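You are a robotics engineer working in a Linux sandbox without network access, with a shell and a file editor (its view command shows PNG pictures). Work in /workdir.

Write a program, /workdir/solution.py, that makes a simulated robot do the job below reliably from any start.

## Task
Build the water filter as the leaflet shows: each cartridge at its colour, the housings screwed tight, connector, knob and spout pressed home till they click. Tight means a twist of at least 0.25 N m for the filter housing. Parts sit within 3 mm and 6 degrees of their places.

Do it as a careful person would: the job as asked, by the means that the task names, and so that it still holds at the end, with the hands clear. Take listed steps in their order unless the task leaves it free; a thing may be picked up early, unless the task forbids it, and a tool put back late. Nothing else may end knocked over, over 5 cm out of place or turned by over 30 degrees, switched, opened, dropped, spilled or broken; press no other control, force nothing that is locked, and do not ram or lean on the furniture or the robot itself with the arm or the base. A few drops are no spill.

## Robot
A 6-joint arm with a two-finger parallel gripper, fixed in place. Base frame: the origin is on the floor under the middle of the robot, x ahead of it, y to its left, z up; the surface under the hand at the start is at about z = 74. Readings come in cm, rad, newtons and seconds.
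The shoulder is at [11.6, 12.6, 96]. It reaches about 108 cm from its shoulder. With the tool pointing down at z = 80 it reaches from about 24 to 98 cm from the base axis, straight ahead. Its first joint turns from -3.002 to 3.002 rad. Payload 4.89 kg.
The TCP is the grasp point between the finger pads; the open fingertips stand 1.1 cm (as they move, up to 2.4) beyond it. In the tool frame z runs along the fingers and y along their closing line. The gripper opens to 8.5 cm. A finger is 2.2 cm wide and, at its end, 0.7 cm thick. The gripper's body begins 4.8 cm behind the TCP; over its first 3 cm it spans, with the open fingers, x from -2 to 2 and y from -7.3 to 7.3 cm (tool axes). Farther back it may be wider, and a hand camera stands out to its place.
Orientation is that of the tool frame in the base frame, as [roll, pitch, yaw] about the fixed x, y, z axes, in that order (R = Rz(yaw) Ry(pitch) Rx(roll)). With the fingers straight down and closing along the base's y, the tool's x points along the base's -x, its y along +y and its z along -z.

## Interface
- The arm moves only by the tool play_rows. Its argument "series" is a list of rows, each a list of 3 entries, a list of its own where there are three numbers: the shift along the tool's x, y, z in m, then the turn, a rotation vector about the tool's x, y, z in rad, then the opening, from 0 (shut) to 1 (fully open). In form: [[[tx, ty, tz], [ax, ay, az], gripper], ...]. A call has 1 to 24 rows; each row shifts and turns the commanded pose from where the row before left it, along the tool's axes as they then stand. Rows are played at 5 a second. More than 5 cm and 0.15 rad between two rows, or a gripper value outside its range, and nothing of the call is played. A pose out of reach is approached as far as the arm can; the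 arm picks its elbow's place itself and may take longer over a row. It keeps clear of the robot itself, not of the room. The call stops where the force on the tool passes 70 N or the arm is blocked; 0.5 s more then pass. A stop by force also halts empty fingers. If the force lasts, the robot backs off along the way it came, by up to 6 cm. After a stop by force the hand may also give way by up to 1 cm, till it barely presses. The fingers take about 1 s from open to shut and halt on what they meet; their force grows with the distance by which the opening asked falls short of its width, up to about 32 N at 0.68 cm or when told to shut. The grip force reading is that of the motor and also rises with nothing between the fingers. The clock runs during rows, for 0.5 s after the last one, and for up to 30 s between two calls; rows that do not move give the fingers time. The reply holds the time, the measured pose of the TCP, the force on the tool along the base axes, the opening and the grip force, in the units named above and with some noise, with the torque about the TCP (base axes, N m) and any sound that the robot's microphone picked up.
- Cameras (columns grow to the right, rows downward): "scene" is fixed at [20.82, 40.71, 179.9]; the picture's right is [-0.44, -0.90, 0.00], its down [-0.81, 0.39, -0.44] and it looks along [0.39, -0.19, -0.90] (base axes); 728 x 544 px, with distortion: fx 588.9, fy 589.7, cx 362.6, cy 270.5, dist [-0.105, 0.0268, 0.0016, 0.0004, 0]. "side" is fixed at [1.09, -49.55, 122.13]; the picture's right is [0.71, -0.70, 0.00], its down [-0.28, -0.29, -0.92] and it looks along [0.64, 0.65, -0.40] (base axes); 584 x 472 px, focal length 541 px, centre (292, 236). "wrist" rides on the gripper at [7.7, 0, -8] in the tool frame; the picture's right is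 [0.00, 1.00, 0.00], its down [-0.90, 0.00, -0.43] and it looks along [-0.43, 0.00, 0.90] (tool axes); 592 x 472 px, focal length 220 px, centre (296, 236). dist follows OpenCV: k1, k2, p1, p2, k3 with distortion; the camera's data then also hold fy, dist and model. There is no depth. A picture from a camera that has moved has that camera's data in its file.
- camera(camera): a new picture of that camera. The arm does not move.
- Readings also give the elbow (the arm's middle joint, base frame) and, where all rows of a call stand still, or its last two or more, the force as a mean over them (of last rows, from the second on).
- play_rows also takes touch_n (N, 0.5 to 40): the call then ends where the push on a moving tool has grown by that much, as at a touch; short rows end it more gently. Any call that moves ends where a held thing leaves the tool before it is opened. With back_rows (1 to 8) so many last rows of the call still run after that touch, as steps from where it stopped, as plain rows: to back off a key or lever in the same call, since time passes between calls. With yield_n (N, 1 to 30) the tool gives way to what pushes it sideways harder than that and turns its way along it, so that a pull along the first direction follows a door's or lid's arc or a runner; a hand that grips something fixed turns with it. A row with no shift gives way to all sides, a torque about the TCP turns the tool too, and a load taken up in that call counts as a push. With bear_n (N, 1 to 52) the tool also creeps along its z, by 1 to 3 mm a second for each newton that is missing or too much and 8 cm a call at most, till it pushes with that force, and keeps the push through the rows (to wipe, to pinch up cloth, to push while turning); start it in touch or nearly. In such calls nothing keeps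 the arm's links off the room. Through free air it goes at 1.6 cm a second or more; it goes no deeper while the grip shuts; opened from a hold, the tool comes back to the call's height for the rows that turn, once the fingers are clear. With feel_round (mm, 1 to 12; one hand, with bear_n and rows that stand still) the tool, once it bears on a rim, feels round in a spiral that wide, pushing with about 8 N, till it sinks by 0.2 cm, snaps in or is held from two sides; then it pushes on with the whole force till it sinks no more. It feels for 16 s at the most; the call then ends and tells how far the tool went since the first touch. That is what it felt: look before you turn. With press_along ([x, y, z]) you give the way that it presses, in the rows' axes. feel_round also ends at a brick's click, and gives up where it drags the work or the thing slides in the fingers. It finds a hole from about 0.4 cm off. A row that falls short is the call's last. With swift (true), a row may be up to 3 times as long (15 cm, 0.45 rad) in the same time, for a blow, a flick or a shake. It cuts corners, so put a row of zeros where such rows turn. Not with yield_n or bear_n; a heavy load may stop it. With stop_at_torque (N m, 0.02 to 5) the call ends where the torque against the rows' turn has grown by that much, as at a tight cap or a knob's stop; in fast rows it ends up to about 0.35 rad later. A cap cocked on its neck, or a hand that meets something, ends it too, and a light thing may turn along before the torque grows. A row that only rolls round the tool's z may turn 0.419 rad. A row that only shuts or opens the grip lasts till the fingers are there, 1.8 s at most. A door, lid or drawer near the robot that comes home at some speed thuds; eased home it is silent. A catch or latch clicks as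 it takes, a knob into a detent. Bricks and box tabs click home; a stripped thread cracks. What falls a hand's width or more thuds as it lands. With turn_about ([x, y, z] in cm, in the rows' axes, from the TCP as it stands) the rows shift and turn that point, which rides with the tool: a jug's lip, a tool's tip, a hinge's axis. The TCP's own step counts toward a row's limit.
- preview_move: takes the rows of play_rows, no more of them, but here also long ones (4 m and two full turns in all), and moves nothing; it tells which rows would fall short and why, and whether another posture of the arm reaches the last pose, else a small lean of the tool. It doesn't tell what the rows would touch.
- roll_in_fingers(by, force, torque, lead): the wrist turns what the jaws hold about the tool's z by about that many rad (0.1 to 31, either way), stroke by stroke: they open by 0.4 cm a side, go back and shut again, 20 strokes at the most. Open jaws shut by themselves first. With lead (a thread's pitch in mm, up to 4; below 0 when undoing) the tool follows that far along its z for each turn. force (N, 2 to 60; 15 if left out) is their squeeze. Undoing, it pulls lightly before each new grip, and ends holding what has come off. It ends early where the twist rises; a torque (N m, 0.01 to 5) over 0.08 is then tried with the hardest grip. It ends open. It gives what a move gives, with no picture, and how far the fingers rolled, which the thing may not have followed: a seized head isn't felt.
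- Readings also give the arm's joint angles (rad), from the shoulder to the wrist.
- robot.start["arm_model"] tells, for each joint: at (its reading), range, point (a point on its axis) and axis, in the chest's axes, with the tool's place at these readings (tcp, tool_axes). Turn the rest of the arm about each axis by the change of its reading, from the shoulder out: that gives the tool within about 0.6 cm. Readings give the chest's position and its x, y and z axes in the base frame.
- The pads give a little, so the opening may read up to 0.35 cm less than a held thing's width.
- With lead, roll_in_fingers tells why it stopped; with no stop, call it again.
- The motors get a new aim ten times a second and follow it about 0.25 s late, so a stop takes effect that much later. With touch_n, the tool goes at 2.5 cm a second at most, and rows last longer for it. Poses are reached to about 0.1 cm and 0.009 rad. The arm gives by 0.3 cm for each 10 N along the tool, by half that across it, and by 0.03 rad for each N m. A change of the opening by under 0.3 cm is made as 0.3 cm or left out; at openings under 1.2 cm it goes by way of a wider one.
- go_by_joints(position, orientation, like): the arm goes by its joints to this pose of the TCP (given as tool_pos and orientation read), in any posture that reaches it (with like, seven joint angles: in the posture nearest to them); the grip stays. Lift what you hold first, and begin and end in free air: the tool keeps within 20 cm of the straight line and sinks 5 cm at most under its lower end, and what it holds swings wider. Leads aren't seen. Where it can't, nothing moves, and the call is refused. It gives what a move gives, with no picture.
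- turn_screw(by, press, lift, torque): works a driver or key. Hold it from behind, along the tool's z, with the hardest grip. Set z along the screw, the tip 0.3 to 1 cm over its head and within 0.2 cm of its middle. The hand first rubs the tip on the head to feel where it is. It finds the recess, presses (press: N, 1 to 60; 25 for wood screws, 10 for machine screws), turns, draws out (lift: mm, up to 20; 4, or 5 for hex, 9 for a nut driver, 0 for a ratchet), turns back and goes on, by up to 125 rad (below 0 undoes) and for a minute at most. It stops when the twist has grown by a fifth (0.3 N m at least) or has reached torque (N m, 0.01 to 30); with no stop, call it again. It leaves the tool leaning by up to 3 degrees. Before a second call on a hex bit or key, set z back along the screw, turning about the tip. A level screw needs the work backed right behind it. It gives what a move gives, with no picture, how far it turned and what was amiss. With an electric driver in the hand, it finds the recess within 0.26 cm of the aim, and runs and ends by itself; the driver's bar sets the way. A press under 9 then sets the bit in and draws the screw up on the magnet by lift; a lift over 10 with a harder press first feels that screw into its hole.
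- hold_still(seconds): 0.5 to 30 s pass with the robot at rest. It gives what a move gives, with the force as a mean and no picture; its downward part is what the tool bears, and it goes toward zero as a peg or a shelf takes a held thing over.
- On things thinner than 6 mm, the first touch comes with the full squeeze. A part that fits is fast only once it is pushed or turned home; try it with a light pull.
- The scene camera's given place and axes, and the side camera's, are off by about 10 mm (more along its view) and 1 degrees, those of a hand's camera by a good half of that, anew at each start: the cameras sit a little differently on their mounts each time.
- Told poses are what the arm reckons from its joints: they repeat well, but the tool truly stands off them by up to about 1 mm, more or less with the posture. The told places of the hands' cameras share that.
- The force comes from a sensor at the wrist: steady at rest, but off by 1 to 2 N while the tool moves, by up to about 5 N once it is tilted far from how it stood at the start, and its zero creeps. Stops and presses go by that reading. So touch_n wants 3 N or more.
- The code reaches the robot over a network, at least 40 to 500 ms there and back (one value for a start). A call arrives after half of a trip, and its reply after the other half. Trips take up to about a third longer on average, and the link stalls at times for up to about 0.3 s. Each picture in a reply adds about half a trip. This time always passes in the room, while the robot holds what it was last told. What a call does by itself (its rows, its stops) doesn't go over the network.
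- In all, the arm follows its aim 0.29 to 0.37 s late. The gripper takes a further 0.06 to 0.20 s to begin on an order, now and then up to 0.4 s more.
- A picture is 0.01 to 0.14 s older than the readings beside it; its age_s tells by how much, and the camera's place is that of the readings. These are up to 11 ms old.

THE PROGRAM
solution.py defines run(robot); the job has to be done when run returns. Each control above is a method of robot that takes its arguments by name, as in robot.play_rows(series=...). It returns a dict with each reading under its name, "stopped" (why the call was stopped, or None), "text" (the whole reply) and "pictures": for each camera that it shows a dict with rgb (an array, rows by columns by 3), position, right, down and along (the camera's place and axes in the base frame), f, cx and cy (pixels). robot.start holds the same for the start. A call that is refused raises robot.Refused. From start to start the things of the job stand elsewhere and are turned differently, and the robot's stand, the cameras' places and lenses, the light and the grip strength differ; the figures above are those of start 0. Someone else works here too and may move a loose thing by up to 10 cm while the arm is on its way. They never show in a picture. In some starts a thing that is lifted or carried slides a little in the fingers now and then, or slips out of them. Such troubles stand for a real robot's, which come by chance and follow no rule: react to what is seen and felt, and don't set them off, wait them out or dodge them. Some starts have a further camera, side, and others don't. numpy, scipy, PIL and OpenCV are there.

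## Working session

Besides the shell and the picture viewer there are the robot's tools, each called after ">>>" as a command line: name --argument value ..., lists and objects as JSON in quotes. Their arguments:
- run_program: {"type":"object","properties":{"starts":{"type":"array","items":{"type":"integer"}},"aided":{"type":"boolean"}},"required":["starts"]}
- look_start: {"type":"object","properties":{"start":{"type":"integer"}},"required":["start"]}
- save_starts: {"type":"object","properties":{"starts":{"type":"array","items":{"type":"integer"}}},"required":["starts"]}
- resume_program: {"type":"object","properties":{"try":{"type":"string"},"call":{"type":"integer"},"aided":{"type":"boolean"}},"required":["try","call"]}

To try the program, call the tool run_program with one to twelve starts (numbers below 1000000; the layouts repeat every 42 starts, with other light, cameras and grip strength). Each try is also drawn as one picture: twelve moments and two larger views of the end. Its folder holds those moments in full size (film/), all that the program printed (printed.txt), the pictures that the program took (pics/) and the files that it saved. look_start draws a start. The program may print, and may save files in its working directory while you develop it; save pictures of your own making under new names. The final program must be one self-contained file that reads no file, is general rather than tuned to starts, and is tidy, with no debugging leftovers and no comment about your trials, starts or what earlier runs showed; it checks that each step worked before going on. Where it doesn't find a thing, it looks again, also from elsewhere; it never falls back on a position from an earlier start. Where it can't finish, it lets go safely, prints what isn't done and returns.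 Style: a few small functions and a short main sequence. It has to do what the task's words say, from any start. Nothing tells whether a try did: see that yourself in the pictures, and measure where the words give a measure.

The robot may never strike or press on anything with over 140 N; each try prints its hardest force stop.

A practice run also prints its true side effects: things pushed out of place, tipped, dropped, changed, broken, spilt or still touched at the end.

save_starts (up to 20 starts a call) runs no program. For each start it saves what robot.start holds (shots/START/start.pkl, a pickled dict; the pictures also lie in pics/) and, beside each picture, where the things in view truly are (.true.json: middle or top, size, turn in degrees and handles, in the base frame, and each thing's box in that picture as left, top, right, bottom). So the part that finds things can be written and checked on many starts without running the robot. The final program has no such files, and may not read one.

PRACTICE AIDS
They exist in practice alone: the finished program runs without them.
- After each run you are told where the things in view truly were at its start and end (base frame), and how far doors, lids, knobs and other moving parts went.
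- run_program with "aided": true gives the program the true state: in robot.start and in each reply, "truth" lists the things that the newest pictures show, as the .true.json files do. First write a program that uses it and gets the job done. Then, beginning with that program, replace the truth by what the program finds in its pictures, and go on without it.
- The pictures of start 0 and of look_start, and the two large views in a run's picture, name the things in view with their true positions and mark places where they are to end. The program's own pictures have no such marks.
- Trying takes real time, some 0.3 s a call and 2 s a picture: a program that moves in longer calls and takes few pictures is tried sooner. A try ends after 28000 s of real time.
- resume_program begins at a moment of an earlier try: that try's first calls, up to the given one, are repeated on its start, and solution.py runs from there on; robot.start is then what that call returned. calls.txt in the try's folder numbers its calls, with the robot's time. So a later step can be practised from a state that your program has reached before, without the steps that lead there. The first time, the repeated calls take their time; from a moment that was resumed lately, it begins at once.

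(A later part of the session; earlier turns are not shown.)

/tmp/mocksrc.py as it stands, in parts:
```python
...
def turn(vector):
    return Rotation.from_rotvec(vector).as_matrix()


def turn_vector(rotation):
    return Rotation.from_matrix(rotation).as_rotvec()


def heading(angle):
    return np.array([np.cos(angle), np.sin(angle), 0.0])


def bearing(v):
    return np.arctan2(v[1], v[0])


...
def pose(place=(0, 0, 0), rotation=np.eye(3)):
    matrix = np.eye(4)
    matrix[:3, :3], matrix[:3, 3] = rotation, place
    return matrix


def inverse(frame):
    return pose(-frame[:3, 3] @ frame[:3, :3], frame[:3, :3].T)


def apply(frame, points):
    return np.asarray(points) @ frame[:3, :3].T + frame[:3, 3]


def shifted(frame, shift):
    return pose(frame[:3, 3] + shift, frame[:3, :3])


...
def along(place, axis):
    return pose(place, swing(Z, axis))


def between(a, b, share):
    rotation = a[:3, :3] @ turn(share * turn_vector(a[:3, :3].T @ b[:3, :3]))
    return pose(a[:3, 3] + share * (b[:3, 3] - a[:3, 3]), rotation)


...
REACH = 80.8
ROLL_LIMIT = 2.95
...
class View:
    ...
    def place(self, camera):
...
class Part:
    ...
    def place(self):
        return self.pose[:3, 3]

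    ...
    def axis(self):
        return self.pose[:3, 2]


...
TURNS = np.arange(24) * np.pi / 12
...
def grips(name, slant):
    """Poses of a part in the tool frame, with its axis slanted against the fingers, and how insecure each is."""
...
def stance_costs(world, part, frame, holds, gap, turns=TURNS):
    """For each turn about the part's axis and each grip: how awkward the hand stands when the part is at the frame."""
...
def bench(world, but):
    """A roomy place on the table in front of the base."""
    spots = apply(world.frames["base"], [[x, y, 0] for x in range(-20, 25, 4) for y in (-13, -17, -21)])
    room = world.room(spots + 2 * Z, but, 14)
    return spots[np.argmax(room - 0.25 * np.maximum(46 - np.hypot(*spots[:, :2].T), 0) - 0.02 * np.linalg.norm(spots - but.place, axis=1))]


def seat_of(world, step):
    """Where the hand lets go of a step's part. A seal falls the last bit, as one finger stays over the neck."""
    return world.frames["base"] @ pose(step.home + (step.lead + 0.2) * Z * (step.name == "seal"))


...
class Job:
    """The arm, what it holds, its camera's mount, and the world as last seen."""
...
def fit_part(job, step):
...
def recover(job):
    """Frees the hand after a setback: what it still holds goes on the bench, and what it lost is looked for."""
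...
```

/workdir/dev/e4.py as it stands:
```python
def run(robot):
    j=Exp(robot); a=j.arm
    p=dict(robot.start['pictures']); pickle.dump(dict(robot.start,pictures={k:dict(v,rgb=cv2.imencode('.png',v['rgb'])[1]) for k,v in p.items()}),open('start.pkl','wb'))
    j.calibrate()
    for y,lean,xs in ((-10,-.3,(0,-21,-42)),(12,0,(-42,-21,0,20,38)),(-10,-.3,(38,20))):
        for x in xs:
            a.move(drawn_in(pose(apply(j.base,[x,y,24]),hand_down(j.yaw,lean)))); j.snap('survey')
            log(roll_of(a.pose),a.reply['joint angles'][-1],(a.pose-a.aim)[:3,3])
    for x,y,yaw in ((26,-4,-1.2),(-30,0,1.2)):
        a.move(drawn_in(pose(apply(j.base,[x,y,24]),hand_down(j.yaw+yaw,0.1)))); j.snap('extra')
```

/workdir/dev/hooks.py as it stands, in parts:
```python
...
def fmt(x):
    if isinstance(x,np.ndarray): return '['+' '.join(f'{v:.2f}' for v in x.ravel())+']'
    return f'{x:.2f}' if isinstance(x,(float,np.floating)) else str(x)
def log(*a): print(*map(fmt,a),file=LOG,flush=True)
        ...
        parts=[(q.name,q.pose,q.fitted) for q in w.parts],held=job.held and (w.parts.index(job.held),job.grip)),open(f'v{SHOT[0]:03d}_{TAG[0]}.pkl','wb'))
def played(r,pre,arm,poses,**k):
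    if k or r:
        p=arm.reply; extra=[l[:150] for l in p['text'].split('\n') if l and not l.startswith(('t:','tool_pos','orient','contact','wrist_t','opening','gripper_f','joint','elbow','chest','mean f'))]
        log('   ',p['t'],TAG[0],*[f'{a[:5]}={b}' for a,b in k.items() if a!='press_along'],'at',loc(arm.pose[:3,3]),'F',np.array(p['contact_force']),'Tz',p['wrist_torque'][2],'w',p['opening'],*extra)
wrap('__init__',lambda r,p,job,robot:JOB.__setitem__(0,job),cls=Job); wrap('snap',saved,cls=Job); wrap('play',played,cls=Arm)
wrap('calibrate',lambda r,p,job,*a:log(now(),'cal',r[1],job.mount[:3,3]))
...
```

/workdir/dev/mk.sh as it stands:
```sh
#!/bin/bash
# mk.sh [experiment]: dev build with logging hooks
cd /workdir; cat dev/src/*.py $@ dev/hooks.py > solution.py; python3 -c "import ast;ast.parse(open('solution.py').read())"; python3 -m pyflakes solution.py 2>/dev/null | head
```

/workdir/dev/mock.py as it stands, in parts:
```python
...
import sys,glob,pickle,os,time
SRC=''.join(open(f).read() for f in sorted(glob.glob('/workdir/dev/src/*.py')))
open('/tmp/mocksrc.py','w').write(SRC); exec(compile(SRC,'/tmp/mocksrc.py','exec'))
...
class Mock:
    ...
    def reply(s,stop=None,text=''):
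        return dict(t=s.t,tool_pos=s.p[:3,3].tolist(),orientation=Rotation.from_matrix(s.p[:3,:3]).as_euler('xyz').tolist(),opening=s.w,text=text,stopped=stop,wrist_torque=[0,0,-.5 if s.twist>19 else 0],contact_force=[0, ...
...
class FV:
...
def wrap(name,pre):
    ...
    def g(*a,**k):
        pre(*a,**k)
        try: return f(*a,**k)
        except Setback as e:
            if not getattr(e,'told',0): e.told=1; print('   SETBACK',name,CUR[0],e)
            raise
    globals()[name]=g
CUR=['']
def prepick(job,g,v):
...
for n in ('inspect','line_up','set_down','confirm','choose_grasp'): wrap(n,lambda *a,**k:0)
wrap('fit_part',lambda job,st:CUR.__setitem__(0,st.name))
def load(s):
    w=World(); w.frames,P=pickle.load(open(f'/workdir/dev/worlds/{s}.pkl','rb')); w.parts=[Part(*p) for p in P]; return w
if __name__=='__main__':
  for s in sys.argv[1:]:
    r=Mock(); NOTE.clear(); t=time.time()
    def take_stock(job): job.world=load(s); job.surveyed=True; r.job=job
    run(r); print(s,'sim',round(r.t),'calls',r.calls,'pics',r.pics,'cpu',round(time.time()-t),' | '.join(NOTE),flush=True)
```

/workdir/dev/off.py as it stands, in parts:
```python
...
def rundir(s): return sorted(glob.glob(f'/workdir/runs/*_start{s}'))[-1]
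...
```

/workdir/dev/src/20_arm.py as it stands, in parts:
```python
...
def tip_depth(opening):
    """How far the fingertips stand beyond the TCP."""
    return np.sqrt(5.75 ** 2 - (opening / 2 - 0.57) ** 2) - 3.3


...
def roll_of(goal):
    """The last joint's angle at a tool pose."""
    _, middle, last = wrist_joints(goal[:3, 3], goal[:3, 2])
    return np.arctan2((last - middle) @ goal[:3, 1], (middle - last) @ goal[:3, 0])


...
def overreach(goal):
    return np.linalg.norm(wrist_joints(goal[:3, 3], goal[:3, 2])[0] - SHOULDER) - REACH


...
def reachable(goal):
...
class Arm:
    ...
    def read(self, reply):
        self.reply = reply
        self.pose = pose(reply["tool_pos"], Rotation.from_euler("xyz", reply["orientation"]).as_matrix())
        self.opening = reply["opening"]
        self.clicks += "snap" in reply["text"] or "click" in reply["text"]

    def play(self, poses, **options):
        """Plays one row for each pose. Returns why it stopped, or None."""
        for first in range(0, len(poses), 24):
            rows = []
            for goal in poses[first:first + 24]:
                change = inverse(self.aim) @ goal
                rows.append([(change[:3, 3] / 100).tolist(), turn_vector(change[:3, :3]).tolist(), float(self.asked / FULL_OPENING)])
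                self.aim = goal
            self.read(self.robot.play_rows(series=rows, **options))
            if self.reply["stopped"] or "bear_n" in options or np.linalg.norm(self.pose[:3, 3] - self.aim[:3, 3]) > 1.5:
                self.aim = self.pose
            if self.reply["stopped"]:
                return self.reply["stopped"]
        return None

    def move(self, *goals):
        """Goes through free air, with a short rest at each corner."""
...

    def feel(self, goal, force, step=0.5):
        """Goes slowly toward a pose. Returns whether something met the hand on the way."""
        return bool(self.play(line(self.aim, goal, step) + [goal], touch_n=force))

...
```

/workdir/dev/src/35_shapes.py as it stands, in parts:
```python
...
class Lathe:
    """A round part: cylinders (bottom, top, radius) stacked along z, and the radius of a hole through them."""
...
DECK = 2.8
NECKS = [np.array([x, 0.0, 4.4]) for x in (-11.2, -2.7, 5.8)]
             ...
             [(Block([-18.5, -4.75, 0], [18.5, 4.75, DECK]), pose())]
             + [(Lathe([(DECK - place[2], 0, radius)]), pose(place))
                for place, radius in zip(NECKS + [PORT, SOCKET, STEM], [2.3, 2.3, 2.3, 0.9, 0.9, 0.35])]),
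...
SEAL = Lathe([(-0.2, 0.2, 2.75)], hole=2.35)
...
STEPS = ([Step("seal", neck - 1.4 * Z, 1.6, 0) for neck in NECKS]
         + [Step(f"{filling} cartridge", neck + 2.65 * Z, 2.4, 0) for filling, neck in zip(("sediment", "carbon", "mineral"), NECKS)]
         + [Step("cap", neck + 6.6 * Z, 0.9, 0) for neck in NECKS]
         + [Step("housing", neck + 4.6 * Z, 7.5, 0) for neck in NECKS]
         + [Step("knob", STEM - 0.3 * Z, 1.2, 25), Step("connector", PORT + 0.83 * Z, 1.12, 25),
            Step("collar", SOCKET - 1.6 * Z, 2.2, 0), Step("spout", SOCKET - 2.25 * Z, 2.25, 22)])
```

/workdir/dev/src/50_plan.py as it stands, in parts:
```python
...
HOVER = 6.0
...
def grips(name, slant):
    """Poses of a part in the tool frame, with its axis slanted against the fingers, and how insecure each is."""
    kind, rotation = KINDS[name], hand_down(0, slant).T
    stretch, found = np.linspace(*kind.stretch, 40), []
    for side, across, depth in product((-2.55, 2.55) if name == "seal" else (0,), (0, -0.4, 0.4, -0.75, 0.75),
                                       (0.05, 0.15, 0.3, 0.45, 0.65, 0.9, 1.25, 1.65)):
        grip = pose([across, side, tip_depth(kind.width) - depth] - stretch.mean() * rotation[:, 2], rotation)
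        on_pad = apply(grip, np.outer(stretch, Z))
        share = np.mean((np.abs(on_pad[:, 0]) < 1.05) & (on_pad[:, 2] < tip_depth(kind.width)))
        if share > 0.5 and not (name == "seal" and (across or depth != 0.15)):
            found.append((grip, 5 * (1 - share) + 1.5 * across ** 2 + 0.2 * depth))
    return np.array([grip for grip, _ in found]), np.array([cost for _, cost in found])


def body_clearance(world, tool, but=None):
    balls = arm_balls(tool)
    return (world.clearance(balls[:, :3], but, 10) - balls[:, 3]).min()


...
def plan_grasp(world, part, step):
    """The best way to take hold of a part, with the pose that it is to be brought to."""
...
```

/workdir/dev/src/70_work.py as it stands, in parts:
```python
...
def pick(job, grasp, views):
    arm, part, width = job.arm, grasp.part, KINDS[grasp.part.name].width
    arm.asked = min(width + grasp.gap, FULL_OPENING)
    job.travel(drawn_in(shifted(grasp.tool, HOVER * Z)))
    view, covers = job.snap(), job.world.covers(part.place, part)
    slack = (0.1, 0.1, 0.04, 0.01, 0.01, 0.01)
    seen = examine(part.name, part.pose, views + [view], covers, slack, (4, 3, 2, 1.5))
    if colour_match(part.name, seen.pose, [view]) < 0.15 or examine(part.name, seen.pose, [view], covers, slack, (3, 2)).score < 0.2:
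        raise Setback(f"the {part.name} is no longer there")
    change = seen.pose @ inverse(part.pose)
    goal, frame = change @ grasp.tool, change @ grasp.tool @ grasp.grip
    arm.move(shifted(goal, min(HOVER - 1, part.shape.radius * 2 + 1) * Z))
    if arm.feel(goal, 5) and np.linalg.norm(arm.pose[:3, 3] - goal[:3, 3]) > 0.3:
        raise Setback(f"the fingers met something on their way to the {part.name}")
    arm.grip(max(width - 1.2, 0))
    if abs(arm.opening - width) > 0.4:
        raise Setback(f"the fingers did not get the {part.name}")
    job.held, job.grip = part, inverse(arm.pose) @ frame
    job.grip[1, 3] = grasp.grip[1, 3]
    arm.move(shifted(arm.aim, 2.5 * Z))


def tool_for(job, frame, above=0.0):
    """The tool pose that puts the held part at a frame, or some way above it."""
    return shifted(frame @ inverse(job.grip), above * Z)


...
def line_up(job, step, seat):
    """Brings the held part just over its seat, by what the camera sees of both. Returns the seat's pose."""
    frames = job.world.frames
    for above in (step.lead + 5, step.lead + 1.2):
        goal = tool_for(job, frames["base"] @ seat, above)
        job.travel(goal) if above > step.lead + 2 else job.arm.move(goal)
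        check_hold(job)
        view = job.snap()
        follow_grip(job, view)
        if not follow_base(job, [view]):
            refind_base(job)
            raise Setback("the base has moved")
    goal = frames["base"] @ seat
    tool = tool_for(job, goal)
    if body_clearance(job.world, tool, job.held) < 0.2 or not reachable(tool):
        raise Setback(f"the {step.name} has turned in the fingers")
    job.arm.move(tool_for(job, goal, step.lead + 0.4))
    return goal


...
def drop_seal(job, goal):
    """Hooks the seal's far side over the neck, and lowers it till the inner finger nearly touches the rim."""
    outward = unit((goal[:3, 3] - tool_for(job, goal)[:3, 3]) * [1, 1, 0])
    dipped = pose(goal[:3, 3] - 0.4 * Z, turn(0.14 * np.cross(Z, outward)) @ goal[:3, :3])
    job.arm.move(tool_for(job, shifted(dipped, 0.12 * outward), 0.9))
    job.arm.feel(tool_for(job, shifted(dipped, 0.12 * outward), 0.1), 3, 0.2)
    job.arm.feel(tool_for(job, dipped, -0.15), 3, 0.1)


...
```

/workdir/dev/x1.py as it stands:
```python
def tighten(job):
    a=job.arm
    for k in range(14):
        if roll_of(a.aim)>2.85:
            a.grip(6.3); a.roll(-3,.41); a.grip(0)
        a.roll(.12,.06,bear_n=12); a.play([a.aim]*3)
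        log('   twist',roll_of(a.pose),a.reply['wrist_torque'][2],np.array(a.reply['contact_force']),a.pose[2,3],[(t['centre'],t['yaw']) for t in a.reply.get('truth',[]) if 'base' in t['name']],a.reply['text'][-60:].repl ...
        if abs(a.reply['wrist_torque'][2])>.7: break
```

```bash
cd /workdir; cut -c1-220 runs/014_start2/log.txt | head -40; ls runs/010*; grep -n "seal" -A25 dev/e4.py | head -70; grep -i -n "seal" runs/010*/log.txt | head -20
```

```text
0.00 find_base
15.70 cal 0.96 [7.58 -0.38 -7.27]
15.70 survey
41.10 stock [7.56 -0.44 -7.17] ['base', 'seal board', 'spout board', 'leaflet', 'basket', 'wall'] hous0.80 hous0.72 hous0.69 sedi0.73 carb0.76 mine0.89 cap0.90 cap0.90 cap0.62 seal0.87 seal0.86 seal0.85 knob0.85 conn0.73
69.20 #16 inspect seal True [-25.98 -7.14 1.90] moved [-0.03 0.02 0.01] err[0.03 -0.04 -0.03] t0/0
69.20 grasp 0 s cost 0.66 slant -0.00 lean 0.01 gap 1.50 seats True roll -0.09
    76.80 pick touch=5 at [-23.82 -5.82 4.17] F [-0.20 -0.50 0.20] Tz 0.02 w 2.13
79.70 picked w 0.69 [0.05 0.00 -0.06]
82.50 #18 inhand 0.75 [0.04 -0.08 -0.03] deg 1.56 err[0.08 -0.01 -0.03] t1/0
82.50 base 0.86 [0.03 0.01 -0.02] 0.09
84.20 #19 inhand 0.75 [0.02 -0.02 -0.05] deg 0.23 err[0.00 -0.05 0.06] t0/2
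84.20 base 0.84 [-0.01 0.01 -0.04] -0.03
85.80 drop_seal
    89.20 drop_seal touch=3 at [-9.42 0.65 7.26] F [0.10 -0.20 -0.40] Tz 0.04 w 0.63 stopped in row 6: the force on the tool changed by as much as was asked; the commanded pose now lies on the row's line, as far along as
    90.70 drop_seal touch=3 at [-9.43 0.64 7.21] F [0.00 -0.50 0.30] Tz 0.04 w 0.63 stopped in row 4: the force on the tool changed by as much as was asked; the commanded pose now lies on the row's line, as far along as 
98.60 SETBACK confirm the seal does not sit right
98.60 recover
106.40 #24 inspect seal True [-11.31 0.05 4.13] moved [0.02 0.00 0.44] err[-0.03 0.02 0.01] t17/20
106.40 grasp 2 s cost inf
115.30 #26 inspect seal True [-33.01 -7.28 1.92] moved [-0.03 0.00 -0.01] err[0.01 -0.04 -0.07] t0/0
115.30 grasp 0 s cost 0.66 slant -0.00 lean 0.01 gap 1.50 seats True roll -0.17
    123.40 pick touch=5 at [-34.72 -9.02 4.38] F [-0.10 0.20 0.40] Tz 0.02 w 2.07
125.10 SETBACK pick the fingers did not get the seal
125.10 recover
133.30 #29 inspect seal True [-11.33 0.04 4.13] moved [-0.00 0.02 -0.00] err[-0.05 0.02 0.01] t18/20
133.30 grasp 3 s cost inf
143.70 #31 inspect seal True [-33.41 -7.02 1.91] moved [0.27 0.39 -0.01] err[0.02 -0.07 -0.07] t0/0
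143.70 grasp 0 s cost 0.69 slant 0.00 lean 0.01 gap 1.50 seats True roll -0.43
    153.10 pick touch=5 at [-34.61 -9.17 4.39] F [0.20 0.00 0.80] Tz 0.01 w 2.07
154.70 SETBACK pick the fingers did not get the seal
154.70 recover
162.50 #34 inspect seal True [-11.32 0.03 4.11] moved [-0.01 -0.01 -0.02] err[-0.04 0.01 -0.01] t17/20
162.50 grasp 3 s cost inf
172.00 #36 inspect seal True [-33.70 -6.88 1.91] moved [0.14 0.29 -0.00] err[-0.07 -0.03 -0.07] t0/0
172.00 grasp 0 s cost 0.69 slant 0.00 lean 0.01 gap 1.50 seats True roll -0.43
    180.80 pick touch=5 at [-34.92 -9.01 4.46] F [-0.10 -0.20 -0.20] Tz 0.02 w 2.07
182.90 SETBACK pick the fingers did not get the seal
182.90 recover
191.50 #39 inspect seal True [-11.32 0.06 4.19] moved [0.03 0.01 0.08] err[-0.04 0.03 0.06] t17/20
191.50 grasp 3 s cost inf
runs/010_start12:
calls.txt
film
film.png
log.txt
pics
printed.txt
solution.py
v001_cal.pkl
v002_cal.pkl
v003_cal.pkl
v004_cal.pkl
v005_cal.pkl
v006_knob.pkl
v007_knob.pkl
v008_knob.pkl
v009_knobheld.pkl
v010_knobdown.pkl
v011_knobdone.pkl
v012_con.pkl
v013_con.pkl
v014_con.pkl
v015_con.pkl
v016_con.pkl
v017_col.pkl
v018_col.pkl
v019_col.pkl
v020_col.pkl
v021_col.pkl
v022_colheld.pkl
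v023_coldone.pkl
v024_spout.pkl
v025_spoutat.pkl
v026_spoutheld.pkl
v027_spoutover.pkl
v028_spoutdown.pkl
v029_done.pkl
v030_done.pkl

runs/010_start31:
calls.txt
film
film.png
log.txt
pics
printed.txt
solution.py
v001_cal.pkl
v002_cal.pkl
v003_cal.pkl
v004_cal.pkl
v005_cal.pkl
v006_seal.pkl
v007_sealgrip.pkl
v008_sealheld.pkl
v009_sealover.pkl
v010_sealdown.pkl
v011_sealdone.pkl
v012_seal.pkl
v013_sealgrip.pkl
v014_sealheld.pkl
v015_sealover.pkl
v016_sealdown.pkl
v017_sealdone.pkl
v018_seal.pkl
v019_sealgrip.pkl
v020_sealheld.pkl
v021_sealover.pkl
v022_sealdown.pkl
v023_sealdone.pkl
v024_capheld.pkl
v025_capdone.pkl
v026_capheld.pkl
v027_capdone.pkl
v028_capheld.pkl
v029_capdone.pkl
v030_housingheld.pkl
v031_housingdown.pkl
v032_housingdone.pkl
v033_housingheld.pkl
v034_housingdown.pkl
v035_housingdone.pkl
v036_housingheld.pkl
v037_housingdown.pkl
v038_housingdone.pkl
```

```bash
cd /workdir/dev; cat > m19.py <<'E'
from off import *
for s in (126,129,133):
    print(s)
    for f in sorted(glob.glob(rundir(s)+'/v*.pkl')):
        d=pickle.load(open(f,'rb')); print((d['tool'][:3,3]-d['aim'][:3,3]).round(2),(turn_vector(d['tool'][:3,:3]@d['aim'][:3,:3].T)*1000).round(0),end=' | ')
    print()
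E
python3 m19.py; cat e4.py | head -60; head -30 ../runs/010_start31/log.txt | cut -c1-250
```

```text
126
[ 0.01  0.04 -0.04] [-0. -2.  1.] | [ 0.02 -0.   -0.01] [2. 2. 4.] | [0.05 0.01 0.01] [-0. -1.  1.] | [-0.03  0.    0.03] [-2.  1. -3.] | [-0.03 -0.02 -0.03] [-2. -0. -1.] | [-0.01  0.03  0.01] [2. 0. 1.] | [ 0.04 -0.    0.01] [-3. -0.  1.] | [ 0.01 -0.06  0.  ] [1. 2. 1.] | [ 0.03 -0.06  0.05] [2. 0. 1.] | [-0.02 -0.    0.05] [2. 0. 1.] | [-0.06 -0.04  0.1 ] [2. 0. 1.] | [-0.05 -0.02  0.11] [ 2.  0. -7.] | [-0.04  0.02  0.09] [ 2. -1. -0.] | [-0.07  0.04  0.1 ] [2. 0. 3.] | [-0.05 -0.    0.08] [4. 1. 4.] | [-0.02  0.05  0.09] [-4. -1.  2.] | 
129
[ 0.02  0.02 -0.02] [-1. -2.  4.] | [ 0.02  0.06 -0.02] [-5. -0. -1.] | [ 0.04  0.   -0.02] [-3. -1.  3.] | [ 0.02  0.03 -0.04] [-5. -1. -2.] | [ 0.03  0.03 -0.01] [ 4. -2.  0.] | [-0.02  0.03 -0.09] [-5. -3.  3.] | [-0.05  0.06 -0.08] [-3. -1.  5.] | [-0.03  0.06 -0.09] [-4.  1.  2.] | [ 0.02  0.02 -0.01] [1. 1. 8.] | [-0.01  0.07  0.01] [1. 1. 8.] | [0.01 0.07 0.04] [ 0.  2. -1.] | [0.08 0.03 0.11] [ 0.  2. -1.] | [0.1  0.05 0.08] [-0. -7. -1.] | [0.03 0.09 0.06] [-1. -3.  1.] | [-0.03  0.06  0.08] [-0. -2. -1.] | [-0.03  0.04 -0.02] [-2. -1.  2.] | 
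133
[-0.03  0.07  0.05] [1. 4. 1.] | [-0.03 -0.01  0.04] [-0. -2. -1.] | [-0.   -0.01  0.06] [4. 4. 1.] | [-0.    0.02  0.05] [ 3. -2. -3.] | [0.01 0.07 0.02] [ 1. -3. -3.] | [0.01 0.09 0.04] [-1.  4.  0.] | [-0.06  0.05  0.03] [2. 4. 1.] | [-0.   -0.03  0.11] [2. 5. 2.] | [0.   0.02 0.09] [4. 5. 2.] | [0.02 0.05 0.04] [ 3. -1.  4.] | [-0.01  0.01  0.02] [ 3. -3.  4.] | [-0.    0.01 -0.03] [ 1. -2. -5.] | [-0.05  0.06 -0.04] [ 3. -3.  3.] | [-0.    0.05  0.04] [-2. -2. -5.] | [0.02 0.03 0.04] [3. 0. 3.] | [-0.02  0.05  0.11] [-1.  2.  1.] | 
def run(robot):
    j=Exp(robot); a=j.arm
    p=dict(robot.start['pictures']); pickle.dump(dict(robot.start,pictures={k:dict(v,rgb=cv2.imencode('.png',v['rgb'])[1]) for k,v in p.items()}),open('start.pkl','wb'))
    j.calibrate()
    for y,lean,xs in ((-10,-.3,(0,-21,-42)),(12,0,(-42,-21,0,20,38)),(-10,-.3,(38,20))):
        for x in xs:
            a.move(drawn_in(pose(apply(j.base,[x,y,24]),hand_down(j.yaw,lean)))); j.snap('survey')
            log(roll_of(a.pose),a.reply['joint angles'][-1],(a.pose-a.aim)[:3,3])
    for x,y,yaw in ((26,-4,-1.2),(-30,0,1.2)):
        a.move(drawn_in(pose(apply(j.base,[x,y,24]),hand_down(j.yaw+yaw,0.1)))); j.snap('extra')
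cal 0.97681016 [ 0.55 -0.25 -0.03] [-0.34 -0.1  -0.2 ] off [-0.05 -0.19 -0.05]
at 33.9 tcp [-27.21  -9.14   4.25] F [0.2, 0.1, 0.5] T [-0.02, 0.01, 0.01] w 2.0 0.1 ([-24.82, -9.17, 1.92], -90.0, 0, [5.5, 5.5, 0.4]) 
grip 36.2 tcp [-27.22  -9.14   4.24] F [0.1, 0.2, 0.4] T [-0.03, 0.0, 0.01] w 0.68 31.4 ([-24.51, -9.23, 1.92], -91.0, 0, [5.5, 5.5, 0.4]) ['mean force: [0.12, 0.25, 0.34]']
lift 38.3 tcp [-27.27  -9.15   7.23] F [0.1, 0.0, -0.2] T [0.01, -0.01, 0.0] w 0.68 31.2 ([-24.61, -9.25, 4.92], -91.0, 0, [5.5, 5.5, 0.4]) 
held [ 0.11 -2.67  2.31]
over 45.7 tcp [-13.93   0.08   8.16] F [0.3, 0.2, 0.2] T [-0.02, 0.04, 0.02] w 0.68 31.7 ([-11.27, 0.02, 5.81], -91.0, 0, [5.5, 5.5, 0.4]) 
down 49.0 tcp [-13.87   0.11   6.9 ] F [0.1, 0.3, 0.7] T [-0.05, 0.02, 0.02] w 0.68 31.2 ([-11.17, 0.03, 4.61], -91.0, 0, [5.5, 5.5, 0.4]) ["stopped in row 8: the force on the tool changed by as much as was asked; the commanded pose now lies on the r
open 51.2 tcp [-13.88   0.11   6.9 ] F [0.2, 0.5, 0.5] T [-0.06, 0.03, 0.01] w 1.48 0.0 ([-11.27, 0.02, 3.01], -94.0, 0, [5.5, 5.5, 0.4]) ['mean force: [0.24, 0.28, 0.62]']
up 52.6 tcp [-13.88   0.14  10.9 ] F [0.2, 0.2, 0.3] T [-0.04, 0.02, -0.01] w 1.48 0.1 ([-11.27, 0.02, 3.01], -94.0, 0, [5.5, 5.5, 0.4]) 
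at 62.0 tcp [-34.2   -9.92   4.21] F [0.2, 0.0, 0.4] T [-0.01, 0.02, 0.01] w 2.0 0.1 ([-31.77, -9.96, 1.93], -90.0, 0, [5.5, 5.5, 0.4]) 
grip 64.3 tcp [-34.2   -9.92   4.21] F [0.2, 0.0, 0.3] T [0.0, 0.04, 0.01] w 0.68 30.7 ([-31.56, -10.04, 2.03], -92.0, 2, [5.5, 5.5, 0.4]) ['mean force: [0.2, -0.02, 0.45]']
lift 66.4 tcp [-34.24  -9.91   7.25] F [-0.1, 0.2, -0.1] T [-0.04, -0.02, 0.01] w 0.68 31.7 ([-31.56, -10.04, 5.03], -92.0, 2, [5.5, 5.5, 0.4]) 
held [ 0.1  -2.67  2.23]
over 74.3 tcp [-4.99  0.11  7.95] F [0.0, 0.5, 0.0] T [-0.06, -0.01, 0.02] w 0.68 31.0 ([-2.7, -0.11, 5.4], -92.0, 8, [5.5, 5.5, 0.4]) 
down 77.3 tcp [-5.    0.14  6.96] F [0.1, 0.4, 0.4] T [-0.08, 0.02, 0.03] w 0.68 31.8 ([-2.71, -0.01, 4.4], -92.0, 8, [5.5, 5.5, 0.4]) ["stopped in row 7: the force on the tool changed by as much as was asked; the commanded pose now lies on the row's
open 79.9 tcp [-5.03  0.15  6.99] F [0.5, 2.6, 0.9] T [-0.05, -0.01, 0.02] w 1.48 0.1 ([-2.63, 0.1, 3.0], -93.0, 0, [5.5, 5.5, 0.4]) ['mean force: [0.39, 2.03, 0.78]']
up 81.3 tcp [-4.91  0.09 10.95] F [0.0, 0.5, -0.1] T [-0.08, -0.01, 0.01] w 1.48 0.1 ([-2.63, 0.1, 3.0], -93.0, 0, [5.5, 5.5, 0.4]) 
at 91.4 tcp [-41.15 -10.74   4.25] F [0.0, -0.4, 0.1] T [0.05, 0.0, 0.02] w 2.0 0.2 ([-38.73, -10.75, 1.94], -90.0, 0, [5.5, 5.5, 0.4]) 
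grip 93.8 tcp [-41.27 -10.79   4.26] F [0.0, -0.3, 0.0] T [0.04, -0.02, 0.01] w 0.68 31.5 ([-38.61, -10.94, 2.04], -93.0, 1, [5.5, 5.5, 0.4]) ['mean force: [-0.03, -0.27, 0.05]']
lift 95.9 tcp [-41.22 -10.8    7.27] F [0.0, -0.3, 0.0] T [0.04, 0.0, -0.01] w 0.68 31.1 ([-38.6, -10.94, 5.04], -92.0, 1, [5.5, 5.5, 0.4]) 
held [ 0.12 -2.6   2.25]
over 104.7 tcp [3.17 0.02 8.06] F [0.2, 0.1, 0.1] T [-0.01, 0.03, 0.01] w 0.68 30.8 ([5.86, -0.14, 5.79], -92.0, 1, [5.5, 5.5, 0.4]) 
down 108.0 tcp [ 3.17 -0.03  6.87] F [-0.1, 0.1, 0.9] T [0.0, -0.02, 0.02] w 0.68 31.2 ([5.86, -0.14, 4.59], -92.0, 1, [5.5, 5.5, 0.4]) ["stopped in row 8: the force on the tool changed by as much as was asked; the commanded pose now lies on the row'
open 110.2 tcp [ 3.17 -0.03  6.86] F [0.3, 0.1, 0.4] T [-0.02, 0.03, 0.01] w 1.48 0.1 ([5.75, -0.05, 3.89], -95.0, 17, [5.5, 5.5, 0.4]) ['mean force: [0.14, 0.06, 0.71]']
up 111.6 tcp [ 3.27 -0.05 10.85] F [0.0, 0.0, 0.1] T [0.0, -0.01, 0.0] w 1.48 0.0 ([5.75, -0.05, 3.89], -95.0, 17, [5.5, 5.5, 0.4]) 
grip 125.2 tcp [-33.16   8.8    8.75] F [-0.3, -0.1, 0.3] T [0.01, -0.05, 0.0] w 3.72 31.1 ([-33.19, 8.7, 5.33], -86.0, 0, [3.7, 3.7, 8.5]) ['mean force: [-0.11, -0.15, 0.35]']
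over 132.4 tcp [-11.19   0.01  13.72] F [-0.1, 0.3, -0.1] T [-0.05, -0.01, 0.01] w 3.72 30.9 ([-11.15, -0.06, 10.31], -86.0, 0, [3.7, 3.7, 8.5]) 
down 135.4 tcp [-11.2    0.09  10.53] F [-0.2, 0.6, 1.0] T [-0.1, -0.04, 0.02] w 3.72 30.8 ([-11.17, 0.03, 7.11], -86.0, 0, [3.7, 3.7, 8.5]) ["stopped in row 10: the force on the tool changed by as much as was asked; the commanded pose now lies on th
up 138.6 tcp [-11.15   0.01  16.57] F [-0.5, 0.1, 0.2] T [-0.02, -0.07, 0.0] w 5.51 0.0 ([-11.26, -0.08, 7.01], -86.0, 0, [3.7, 3.7, 8.5]) 
grip 148.6 tcp [-26.67   6.77   8.79] F [-0.5, 0.3, 0.3] T [-0.05, -0.05, 0.0] w 3.69 32.3 ([-26.63, 6.73, 5.23], -90.0, 0, [3.7, 3.7, 8.5]) ['mean force: [-0.18, 0.14, 0.36]']
```

```bash
cd /workdir; python3 - <<'E'
def sub(f,a,b):
    s=open(f).read(); assert a in s,(f,a); open(f,'w').write(s.replace(a,b))
sub('dev/src/20_arm.py','''            if self.reply["stopped"] or "bear_n" in options or np.linalg.norm(self.pose[:3, 3] - self.aim[:3, 3]) > 1.5:
                self.aim = self.pose
''','''            astray = self.reply["stopped"] or "bear_n" in options or np.linalg.norm(self.pose[:3, 3] - self.aim[:3, 3]) > 1.0
            self.aim = self.pose if astray else between(self.aim, self.pose, 0.6)
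''')
sub('dev/src/20_arm.py','''    def feel(self''','''    def settle(self, goal):
        """Goes to a pose, and corrects what is left of the arm's own error."""
        for _ in range(3):
            self.move(goal)
            if np.linalg.norm((self.pose - goal)[:2, 3]) < 0.04:
                break

    def feel(self''')
sub('dev/src/20_arm.py','> 0.6:\n            raise','> 0.8:\n            raise')
sub('dev/src/50_plan.py','''    for side, across, depth in product((-2.55, 2.55) if name == "seal" else (0,), (0, -0.4, 0.4, -0.75, 0.75),
                                       (0.05, 0.15, 0.3, 0.45, 0.65, 0.9, 1.25, 1.65)):
        grip = pose([across, side, tip_depth(kind.width) - depth] - stretch.mean() * rotation[:, 2], rotation)
''','''    if name == "seal":
        found = [(pose((tip_depth(kind.width) - 0.03) * Z, turn(tip * X) @ rotation) @ pose(side * Y), 6 * abs(tip))
                 for tip, side in product((0.3, 0, -0.3), (-2.62, 2.62))]
    for across, depth in product((0, -0.4, 0.4, -0.75, 0.75), () if found else (0.05, 0.15, 0.3, 0.45, 0.65, 0.9, 1.25, 1.65)):
        grip = pose([across, 0, tip_depth(kind.width) - depth] - stretch.mean() * rotation[:, 2], rotation)
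''')
sub('dev/src/50_plan.py','''        if share > 0.5 and not (name == "seal" and (across or depth != 0.15)):''','''        if share > 0.5:''')
sub('dev/src/35_shapes.py','''            + [(Lathe([(DECK - place[2], 0, radius)]), pose(place))''','''            + [(Lathe([(0, 0.8, 0.55)]), pose(neck)) for neck in NECKS]
             + [(Lathe([(DECK - place[2], 0, radius)]), pose(place))''')
sub('dev/src/70_work.py','''    arm.move(shifted(goal, min(HOVER - 1, part.shape.radius * 2 + 1) * Z))
    if arm.feel(goal, 5) and''','''    arm.settle(shifted(goal, min(HOVER - 1, part.shape.radius * 2 + 1) * Z))
    if arm.feel(shifted(goal, -0.22 * Z * (part.shape is SEAL)), 4) and''')
sub('dev/src/70_work.py','''    job.arm.move(tool_for(job, goal, step.lead + 0.4))''','''    job.arm.settle(tool_for(job, goal, step.lead + 0.4))''')
sub('dev/src/70_work.py','''    job.arm.move(tool_for(job, shifted(dipped, 0.12 * outward), 0.9))
    job.arm.feel(tool_for(job, shifted(dipped, 0.12 * outward), 0.1), 3, 0.2)
    job.arm.feel(tool_for(job, dipped, -0.15), 3, 0.1)''','''    job.arm.settle(tool_for(job, shifted(dipped, 0.08 * outward), 0.7))
    job.arm.feel(tool_for(job, shifted(dipped, 0.08 * outward), 0.15), 3, 0.2)
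    job.arm.feel(tool_for(job, dipped, -0.2), 3, 0.1)''')
sub('dev/src/70_work.py','turn(0.14 * np.cross(Z, outward))','turn(0.12 * np.cross(Z, outward))')
sub('dev/hooks.py','''def played(r,pre,arm,poses,**k):
''','''ERR=open('err.txt','w')
def played(r,pre,arm,poses,**k):
    print(arm.reply['t'],TAG[0],len(poses),*k,bool(r),fmt(poses[-1][:3,3]-pre[:3,3]),fmt(arm.pose[:3,3]-poses[-1][:3,3]),(turn_vector(arm.pose[:3,:3]@poses[-1][:3,:3].T)*1000).round(0),file=ERR,flush=True)
''')
sub('dev/hooks.py',"wrap('play',played,cls=Arm)","wrap('play',played,lambda arm,*a,**k:arm.aim,cls=Arm)")
E
cat > dev/m20.py <<'E'
from mock import *
import mock
w=load(0); p=[p for p in w.parts if p.name=='collar'][0]
B=w.frames['base']; print(apply(inverse(w.frames['spout board']),p.place),p.axis,p.score)
for q in w.parts: print(q.name,apply(inverse(B),q.place),q.axis)
print(plan_grasp(w,p,STEPS[-2]).cost)
w=load(7); p=[p for p in w.parts if p.name=='connector'][0]; g=plan_grasp(w,p,STEPS[-3]); print(p.place,g.tool,roll_of(g.tool))
for h in (0,6,10,15,20,25): t=shifted(g.tool,h*Z); print(h,reachable(t),overreach(t),body_clearance(w,t,None))
E
cd dev; python3 m20.py
```

```text
[ -1.33 -13.83   0.53] [-0.32 -0.18  0.93] 0.5827415628400169
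housing [28.28  8.85  5.88] [-0. -0.  1.]
housing [36.01  7.9   5.89] [-0. -0.  1.]
housing [43.69  6.99  5.87] [-0.  0.  1.]
sediment cartridge [-24.87  21.8    4.33] [0. 0. 1.]
carbon cartridge [-12.36  12.87   1.88] [ 0.06 -1.   -0.  ]
mineral cartridge [-45.96  10.64   2.1 ] [ 0.07 -1.    0.  ]
cap [-23.52   6.86   1.64] [-0. -0.  1.]
cap [-30.47   7.69   1.65] [ 0. -0.  1.]
cap [-33.33  17.32   1.69] [-0.  0.  1.]
seal [-24.4   -1.11   1.92] [-0. -0.  1.]
seal [-31.38  -0.28   1.94] [-0. -0.  1.]
seal [-38.34   0.54   1.96] [ 0. -0.  1.]
knob [29.98 -0.41  1.84] [-0.  0.  1.]
connector [ 22.94 -14.78   0.84] [ 0.14 -0.99 -0.01]
collar [ 32.1  -13.62   0.46] [-0.32 -0.18  0.93]
spout [42.88 -2.31  0.89] [-0.07  0.    1.  ]
inf
[50.71 -4.4  75.91] [[-0.77 -0.09  0.63 49.44]
 [-0.03  0.99  0.1  -4.63]
 [-0.64  0.06 -0.77 77.75]
 [ 0.    0.    0.    1.  ]] -0.664848957159168
0 False -63.354885922716676 3.4163496261387194
6 False -63.814839100292346 4.5
10 False -62.969179831857325 4.5
15 False -60.806470566249416 4.5
20 False -57.744755681887504 4.5
25 False -54.09143654335812 4.5
```

```bash
cd /workdir; cat > dev/sub.py <<'E'
def sub(f,a,b):
    f='/workdir/dev/'+(f if '.' in f else 'src/'+{'geo':'10_geometry','arm':'20_arm','vis':'30_vision','sha':'35_shapes','fin':'40_find','wor':'45_world','pla':'50_plan','loo':'60_look','wrk':'70_work'}[f]+'.py')
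    s=open(f).read(); assert s.count(a)==1,(f,s.count(a),a); open(f,'w').write(s.replace(a,b))
E
cd dev; python3 - <<'E'
from sub import sub
sub('arm','''def reachable(goal):
    if overreach(goal) > 0 or abs(roll_of(goal)) > ROLL_LIMIT:''','''def reachable(goal, spare=0.0):
    """Whether the arm gets there, with some room to spare between its own links."""
    if not 16 + 4 * spare - REACH < overreach(goal) < 0 or abs(roll_of(goal)) > ROLL_LIMIT - 0.05 * spare:''')
sub('arm','return apart.min() > 0.5 and','return apart.min() > 0.3 + 0.5 * spare and')
sub('arm','.min() > 12\n','.min() > 11 + spare\n')
sub('pla','not reachable(tool) or not reachable(shifted(above, 0.8 * heading(bearing(tool[:3, 3])))):','not reachable(tool, 2) or not reachable(shifted(above, 0.8 * heading(bearing(tool[:3, 3]))), 2):')
sub('wor','abs(part.axis[2]) > 0.96:','abs(part.axis[2]) > 0.8:')
E
cat > x2.py <<'E'
def run(robot):
    job=Job(robot); mode=MODE(robot); log('mode',mode)
    steps=[STEPS[k] for k in mode]
    take_stock(job)
    for st in steps:
        for attempt in range(3):
            try:
                if attempt: recover(job)
                fit_part(job,st); break
            except Setback: pass
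        else:
            try: recover(job)
            except Setback: pass
            for p in job.world.parts:
                if p.name==st.name and np.linalg.norm(p.place-apply(job.world.frames['base'],st.home))<2: p.fitted=True
def MODE(robot):
    k=int(robot.start['pictures']['wrist']['rgb'].sum())%3
    return [[0,1,2,3,4],[12,13,14,15,3],[0,3,6,9]][k]
E
python3 - <<'E'
import pickle
for s in range(42):
    d=pickle.load(open(f'/workdir/shots/{s}/start.pkl','rb')); print(s,int(d['pictures']['wrist']['rgb'].sum())%3,end=' | ')
E
cd ..; dev/mk.sh dev/x1.py dev/x2.py; cd dev; python3 mock.py 7
```

```text
0 0 | 1 0 | 2 1 | 3 1 | 4 0 | 5 2 | 6 1 | 7 0 | 8 0 | 9 1 | 10 1 | 11 0 | 12 1 | 13 2 | 14 2 | 15 0 | 16 1 | 17 2 | 18 0 | 19 1 | 20 0 | 21 0 | 22 2 | 23 0 | 24 2 | 25 2 | 26 2 | 27 0 | 28 1 | 29 1 | 30 0 | 31 2 | 32 2 | 33 1 | 34 1 | 35 1 | 36 2 | 37 2 | 38 1 | 39 2 | 40 1 | 41 0 | 
Still running in the background as job /tmp/bash_jobs.1000/c7b1abc1040d (pid 3979).
```

```bash
cd /workdir/dev; kill -- -3979; sleep 1; cat /tmp/bash_jobs.1000/c7b1abc1040d/stdout | tail -5; timeout 100 python3 -c "
import faulthandler,sys; faulthandler.dump_traceback_later(60,exit=True)
sys.argv=['mock.py','7']; exec(open('mock.py').read())" 2>&1 | tail -20
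```

```text
0 0 | 1 0 | 2 1 | 3 1 | 4 0 | 5 2 | 6 1 | 7 0 | 8 0 | 9 1 | 10 1 | 11 0 | 12 1 | 13 2 | 14 2 | 15 0 | 16 1 | 17 2 | 18 0 | 19 1 | 20 0 | 21 0 | 22 2 | 23 0 | 24 2 | 25 2 | 26 2 | 27 0 | 28 1 | 29 1 | 30 0 | 31 2 | 32 2 | 33 1 | 34 1 | 35 1 | 36 2 | 37 2 | 38 1 | 39 2 | 40 1 | 41 0 | Timeout (0:01:00)!
Thread 0x00007fea44ad5780 (most recent call first):
  File "/tmp/mocksrc.py", line 440 in distance
  File "/tmp/mocksrc.py", line 863 in stance_costs
  File "/tmp/mocksrc.py", line 920 in plan_grasp
  File "/tmp/mocksrc.py", line 1187 in choose_grasp
  File "<string>", line 53 in g
  File "/tmp/mocksrc.py", line 1247 in fetch
  File "/tmp/mocksrc.py", line 1346 in fit_part
  File "<string>", line 53 in g
  File "/tmp/mocksrc.py", line 1383 in persist
  File "/tmp/mocksrc.py", line 1394 in run
  File "<string>", line 72 in <module>
  File "<string>", line 3 in <module>
```

```bash
cd /workdir/dev; cat > m20.py <<'E'
from mock import *
import cProfile,pstats
w=load(7); p=[p for p in w.parts if p.name=='connector'][0]; print(p.place,p.axis,apply(inverse(w.frames['spout board']),p.place))
pr=cProfile.Profile(); pr.enable(); g=plan_grasp(w,p,STEPS[-3]); pr.disable(); print(g.cost,g.tool,g.seats)
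pstats.Stats(pr).sort_stats('cumtime').print_stats(14)
E
timeout 200 python3 m20.py | cut -c1-150 | grep -v '^$'
```

```text
[50.71 -4.4  75.91] [-1.   -0.09  0.01] [-10.07 -10.26   2.03]
17.49170384650894 [[-1.   -0.09  0.01 50.92]
 [-0.09  0.98 -0.2  -3.9 ]
 [ 0.01 -0.2  -0.98 78.25]
 [ 0.    0.    0.    1.  ]] False
         1848161 function calls (1848153 primitive calls) in 2.028 seconds
   Ordered by: cumulative time
   List reduced from 143 to 14 due to restriction <14>
   ncalls  tottime  percall  cumtime  percall filename:lineno(function)
        1    0.005    0.005    2.028    2.028 /tmp/mocksrc.py:909(plan_grasp)
       49    0.033    0.001    1.970    0.040 /tmp/mocksrc.py:857(stance_costs)
      338    0.051    0.000    0.945    0.003 /tmp/mocksrc.py:650(room)
      283    0.003    0.000    0.843    0.003 /tmp/mocksrc.py:660(clearance)
       98    0.056    0.001    0.581    0.006 /tmp/mocksrc.py:825(finger_points)
    27962    0.377    0.000    0.377    0.000 {method 'reduce' of 'numpy.ufunc' objects}
     9943    0.260    0.000    0.326    0.000 /tmp/mocksrc.py:438(distance)
     3813    0.081    0.000    0.292    0.000 /tmp/mocksrc.py:418(distance)
      198    0.001    0.000    0.222    0.001 /tmp/mocksrc.py:852(body_clearance)
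     4151    0.002    0.000    0.189    0.000 {method 'max' of 'numpy.ndarray' objects}
```

```bash
cd /workdir/dev; python3 - <<'E'
from sub import sub
sub('mock.py',"wrap('fit_part',lambda job,st:CUR.__setitem__(0,st.name))","""wrap('fit_part',lambda job,st:CUR.__setitem__(0,st.name))
_pg=plan_grasp
def plan_grasp(w,p,st):
    t=time.time(); g=_pg(w,p,st)
    if time.time()-t>6 or g.tool is None: print('   plan',p.name,round(time.time()-t),'s',g.cost,flush=True)
    return g""")
sub('mock.py',"print('   SETBACK',name,CUR[0],e)","print('   SETBACK',name,CUR[0],e,flush=True); NS[0]+=1; assert NS[0]<3")
sub('mock.py',"CUR=['']","CUR=['']; NS=[0]")
sub('mock.py',"    run(r); print(","    NS[0]=0\n    try: run(r)\n    except AssertionError: pass\n    print(")
E
timeout 100 python3 mock.py 7
```

```text
   plan cap 6 s 2.8551716820493005
   plan cap 9 s 3.3009348021138925
   plan cap 9 s 3.503802162326322
   SETBACK fit_part connector the connector could not be turned upright
   SETBACK fit_part connector the connector could not be turned upright
   SETBACK fit_part connector the connector could not be turned upright
7 sim 916 calls 435 pics 138 cpu 55 mine:up c11 b-20 l20 | hous:lie c20 b-90 l4 | hous:up c15 b-42 l48 | conn:lie c17 b90 l12 | conn:lie c17 b90 l5 | conn:lie c17 b90 l5 | conn:lie c17 b90 l5 | conn:lie c17 b90 l5 | conn:lie c17 b90 l5 | conn:lie c17 b90 l5 | conn:lie c17 b90 l5 | conn:lie c17 b90 l5 | conn:lie c17 b90 l5 | conn:lie c17 b90 l5 | conn:lie c17 b90 l5
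```

```bash
cd /workdir/dev; cat > m20.py <<'E'
from mock import *
w=load(7); B=w.frames['base']; print(B[:3,3],np.degrees(bearing(B[:3,0])))
for st in STEPS[:13]:
    p=[p for p in w.parts if p.name==st.name and not p.fitted][0]; p.pose=B@pose(st.home); p.fitted=True
p=[p for p in w.parts if p.name=='connector'][0]; spot=bench(w,p); print(spot)
st=STEPS[13]
for sl in (35,42,50,-35,-42,-50):
    holds,ins=grips('connector',np.radians(sl))
    c=stance_costs(w,p,seat_of(w,st),holds,.8); print(sl,'seat',c.min(),np.isfinite(c).any(1).sum(),np.isfinite(c).any(0).astype(int))
    for sg in (1,-1):
        f=along(spot+.92*Z,sg*B[:3,0]); c=stance_costs(w,p,f,holds,1.5); print('    pick',sg,c.min(),np.isfinite(c).any(0).astype(int))
        best=min((f@pose(rotation=turn(a*Z))@inverse(holds[len(holds)//2]) for a in TURNS),key=lambda t:t[2,2])
        print('      ',roll_of(best),overreach(best)+REACH,reachable(best,0),reachable(best,2),body_clearance(w,best,p))
E
timeout 200 python3 m20.py
```

```text
[59.27 20.26 73.89] -95.18963352137824
[38.72 26.14 73.9 ]
35 seat 1.4873013689938857 8 [1 1 0 0 0 0 0 0 1 1 1 0 0 0 0 0 1 1 0 0 0 0 0 0 1 1 0 0 0 0 0 1 1 1 0 0 0 0 0]
    pick 1 inf [0 0 0 0 0 0 0 0 0 0 0 0 0 0 0 0 0 0 0 0 0 0 0 0 0 0 0 0 0 0 0 0 0 0 0 0 0 0 0]
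       1.2083715613575903 17.48328622709883 True False 1.6273081940064316
    pick -1 3.51824748783721 [0 0 0 0 0 0 0 0 1 1 0 0 0 0 0 0 0 0 0 0 0 0 0 0 1 1 1 1 0 0 0 0 0 0 0 0 0 0 0]
       -0.5767765473236574 51.17656315564181 True True 1.6117574155056644
42 seat 2.024144832013348 8 [1 1 0 0 0 0 0 0 1 1 0 0 0 0 0 0 1 1 0 0 0 0 0 0 1 0 0 0 0 0 0 1 1 1 0 0 0 0 0]
    pick 1 inf [0 0 0 0 0 0 0 0 0 0 0 0 0 0 0 0 0 0 0 0 0 0 0 0 0 0 0 0 0 0 0 0 0 0 0 0 0 0 0]
       1.362331411565785 17.41072258608662 True False 3.3004311469789087
    pick -1 2.1793322317209896 [0 0 0 0 0 0 0 0 1 1 0 0 0 0 0 0 0 0 0 0 0 0 0 0 1 1 1 0 0 0 0 0 0 0 0 0 0 0 0]
       -0.6608451997548678 48.78227068856192 True True 3.2854394432071103
50 seat 3.180068857659204 9 [1 0 0 0 0 0 0 0 1 1 0 0 0 0 0 0 1 0 0 0 0 0 0 0 0 0 0 0 0 0 0 1 1 1 0 0 1 0 1]
    pick 1 inf [0 0 0 0 0 0 0 0 0 0 0 0 0 0 0 0 0 0 0 0 0 0 0 0 0 0 0 0 0 0 0 0 0 0 0 0 0 0 0]
       1.510739931336994 17.96039930402823 True False 4.5
    pick -1 1.5528134199778343 [0 0 0 0 0 0 0 0 1 1 0 0 0 0 0 0 0 0 0 0 0 0 0 0 1 1 1 0 0 0 0 0 0 0 0 0 0 0 0]
       -0.7516695049643072 46.014196142603296 True True 4.5
-35 seat 1.1410157708487818 11 [1 1 0 0 0 0 0 0 1 1 0 0 0 0 0 0 1 1 1 0 0 0 0 0 1 1 1 0 0 0 0 0 1 1 0 0 0 0 0]
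    pick 1 inf [0 0 0 0 0 0 0 0 0 0 0 0 0 0 0 0 0 0 0 0 0 0 0 0 0 0 0 0 0 0 0 0 0 0 0 0 0 0 0]
       -1.9056162504541077 17.403048193443055 True False -1.426067329878697
    pick -1 inf [0 0 0 0 0 0 0 0 0 0 0 0 0 0 0 0 0 0 0 0 0 0 0 0 0 0 0 0 0 0 0 0 0 0 0 0 0 0 0]
       2.559655891669445 50.803602885491756 True True -1.4417576219559494
-42 seat 1.630279637957525 9 [1 1 0 0 0 0 0 0 1 1 0 0 0 0 0 0 1 1 0 0 0 0 0 0 1 1 1 0 0 0 0 0 1 0 0 0 0 0 0]
    pick 1 inf [0 0 0 0 0 0 0 0 0 0 0 0 0 0 0 0 0 0 0 0 0 0 0 0 0 0 0 0 0 0 0 0 0 0 0 0 0 0 0]
       -1.7503690711925013 17.46471039425945 True False 0.28423873675577616
    pick -1 inf [0 0 0 0 0 0 0 0 0 0 0 0 0 0 0 0 0 0 0 0 0 0 0 0 0 0 0 0 0 0 0 0 0 0 0 0 0 0 0]
       2.473995460881145 48.363561626872446 True True 0.2686996109603057
-50 seat 2.29939887399707 9 [1 0 0 0 0 0 0 0 1 0 0 0 0 0 0 0 1 1 0 0 0 0 0 0 1 1 1 0 0 1 0 1 0 0 0 0 0 0 0]
    pick 1 inf [0 0 0 0 0 0 0 0 0 0 0 0 0 0 0 0 0 0 0 0 0 0 0 0 0 0 0 0 0 0 0 0 0 0 0 0 0 0 0]
       -1.6023154380113753 18.16270172859523 True False 2.201794694990093
    pick -1 2.572129473752754 [0 0 0 0 0 0 0 0 0 0 0 0 0 0 0 0 1 1 0 0 0 0 0 0 0 0 0 0 0 0 0 0 1 1 1 0 0 0 0]
       2.3813078072041898 45.55008574560281 True True 2.1867166511601623
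```

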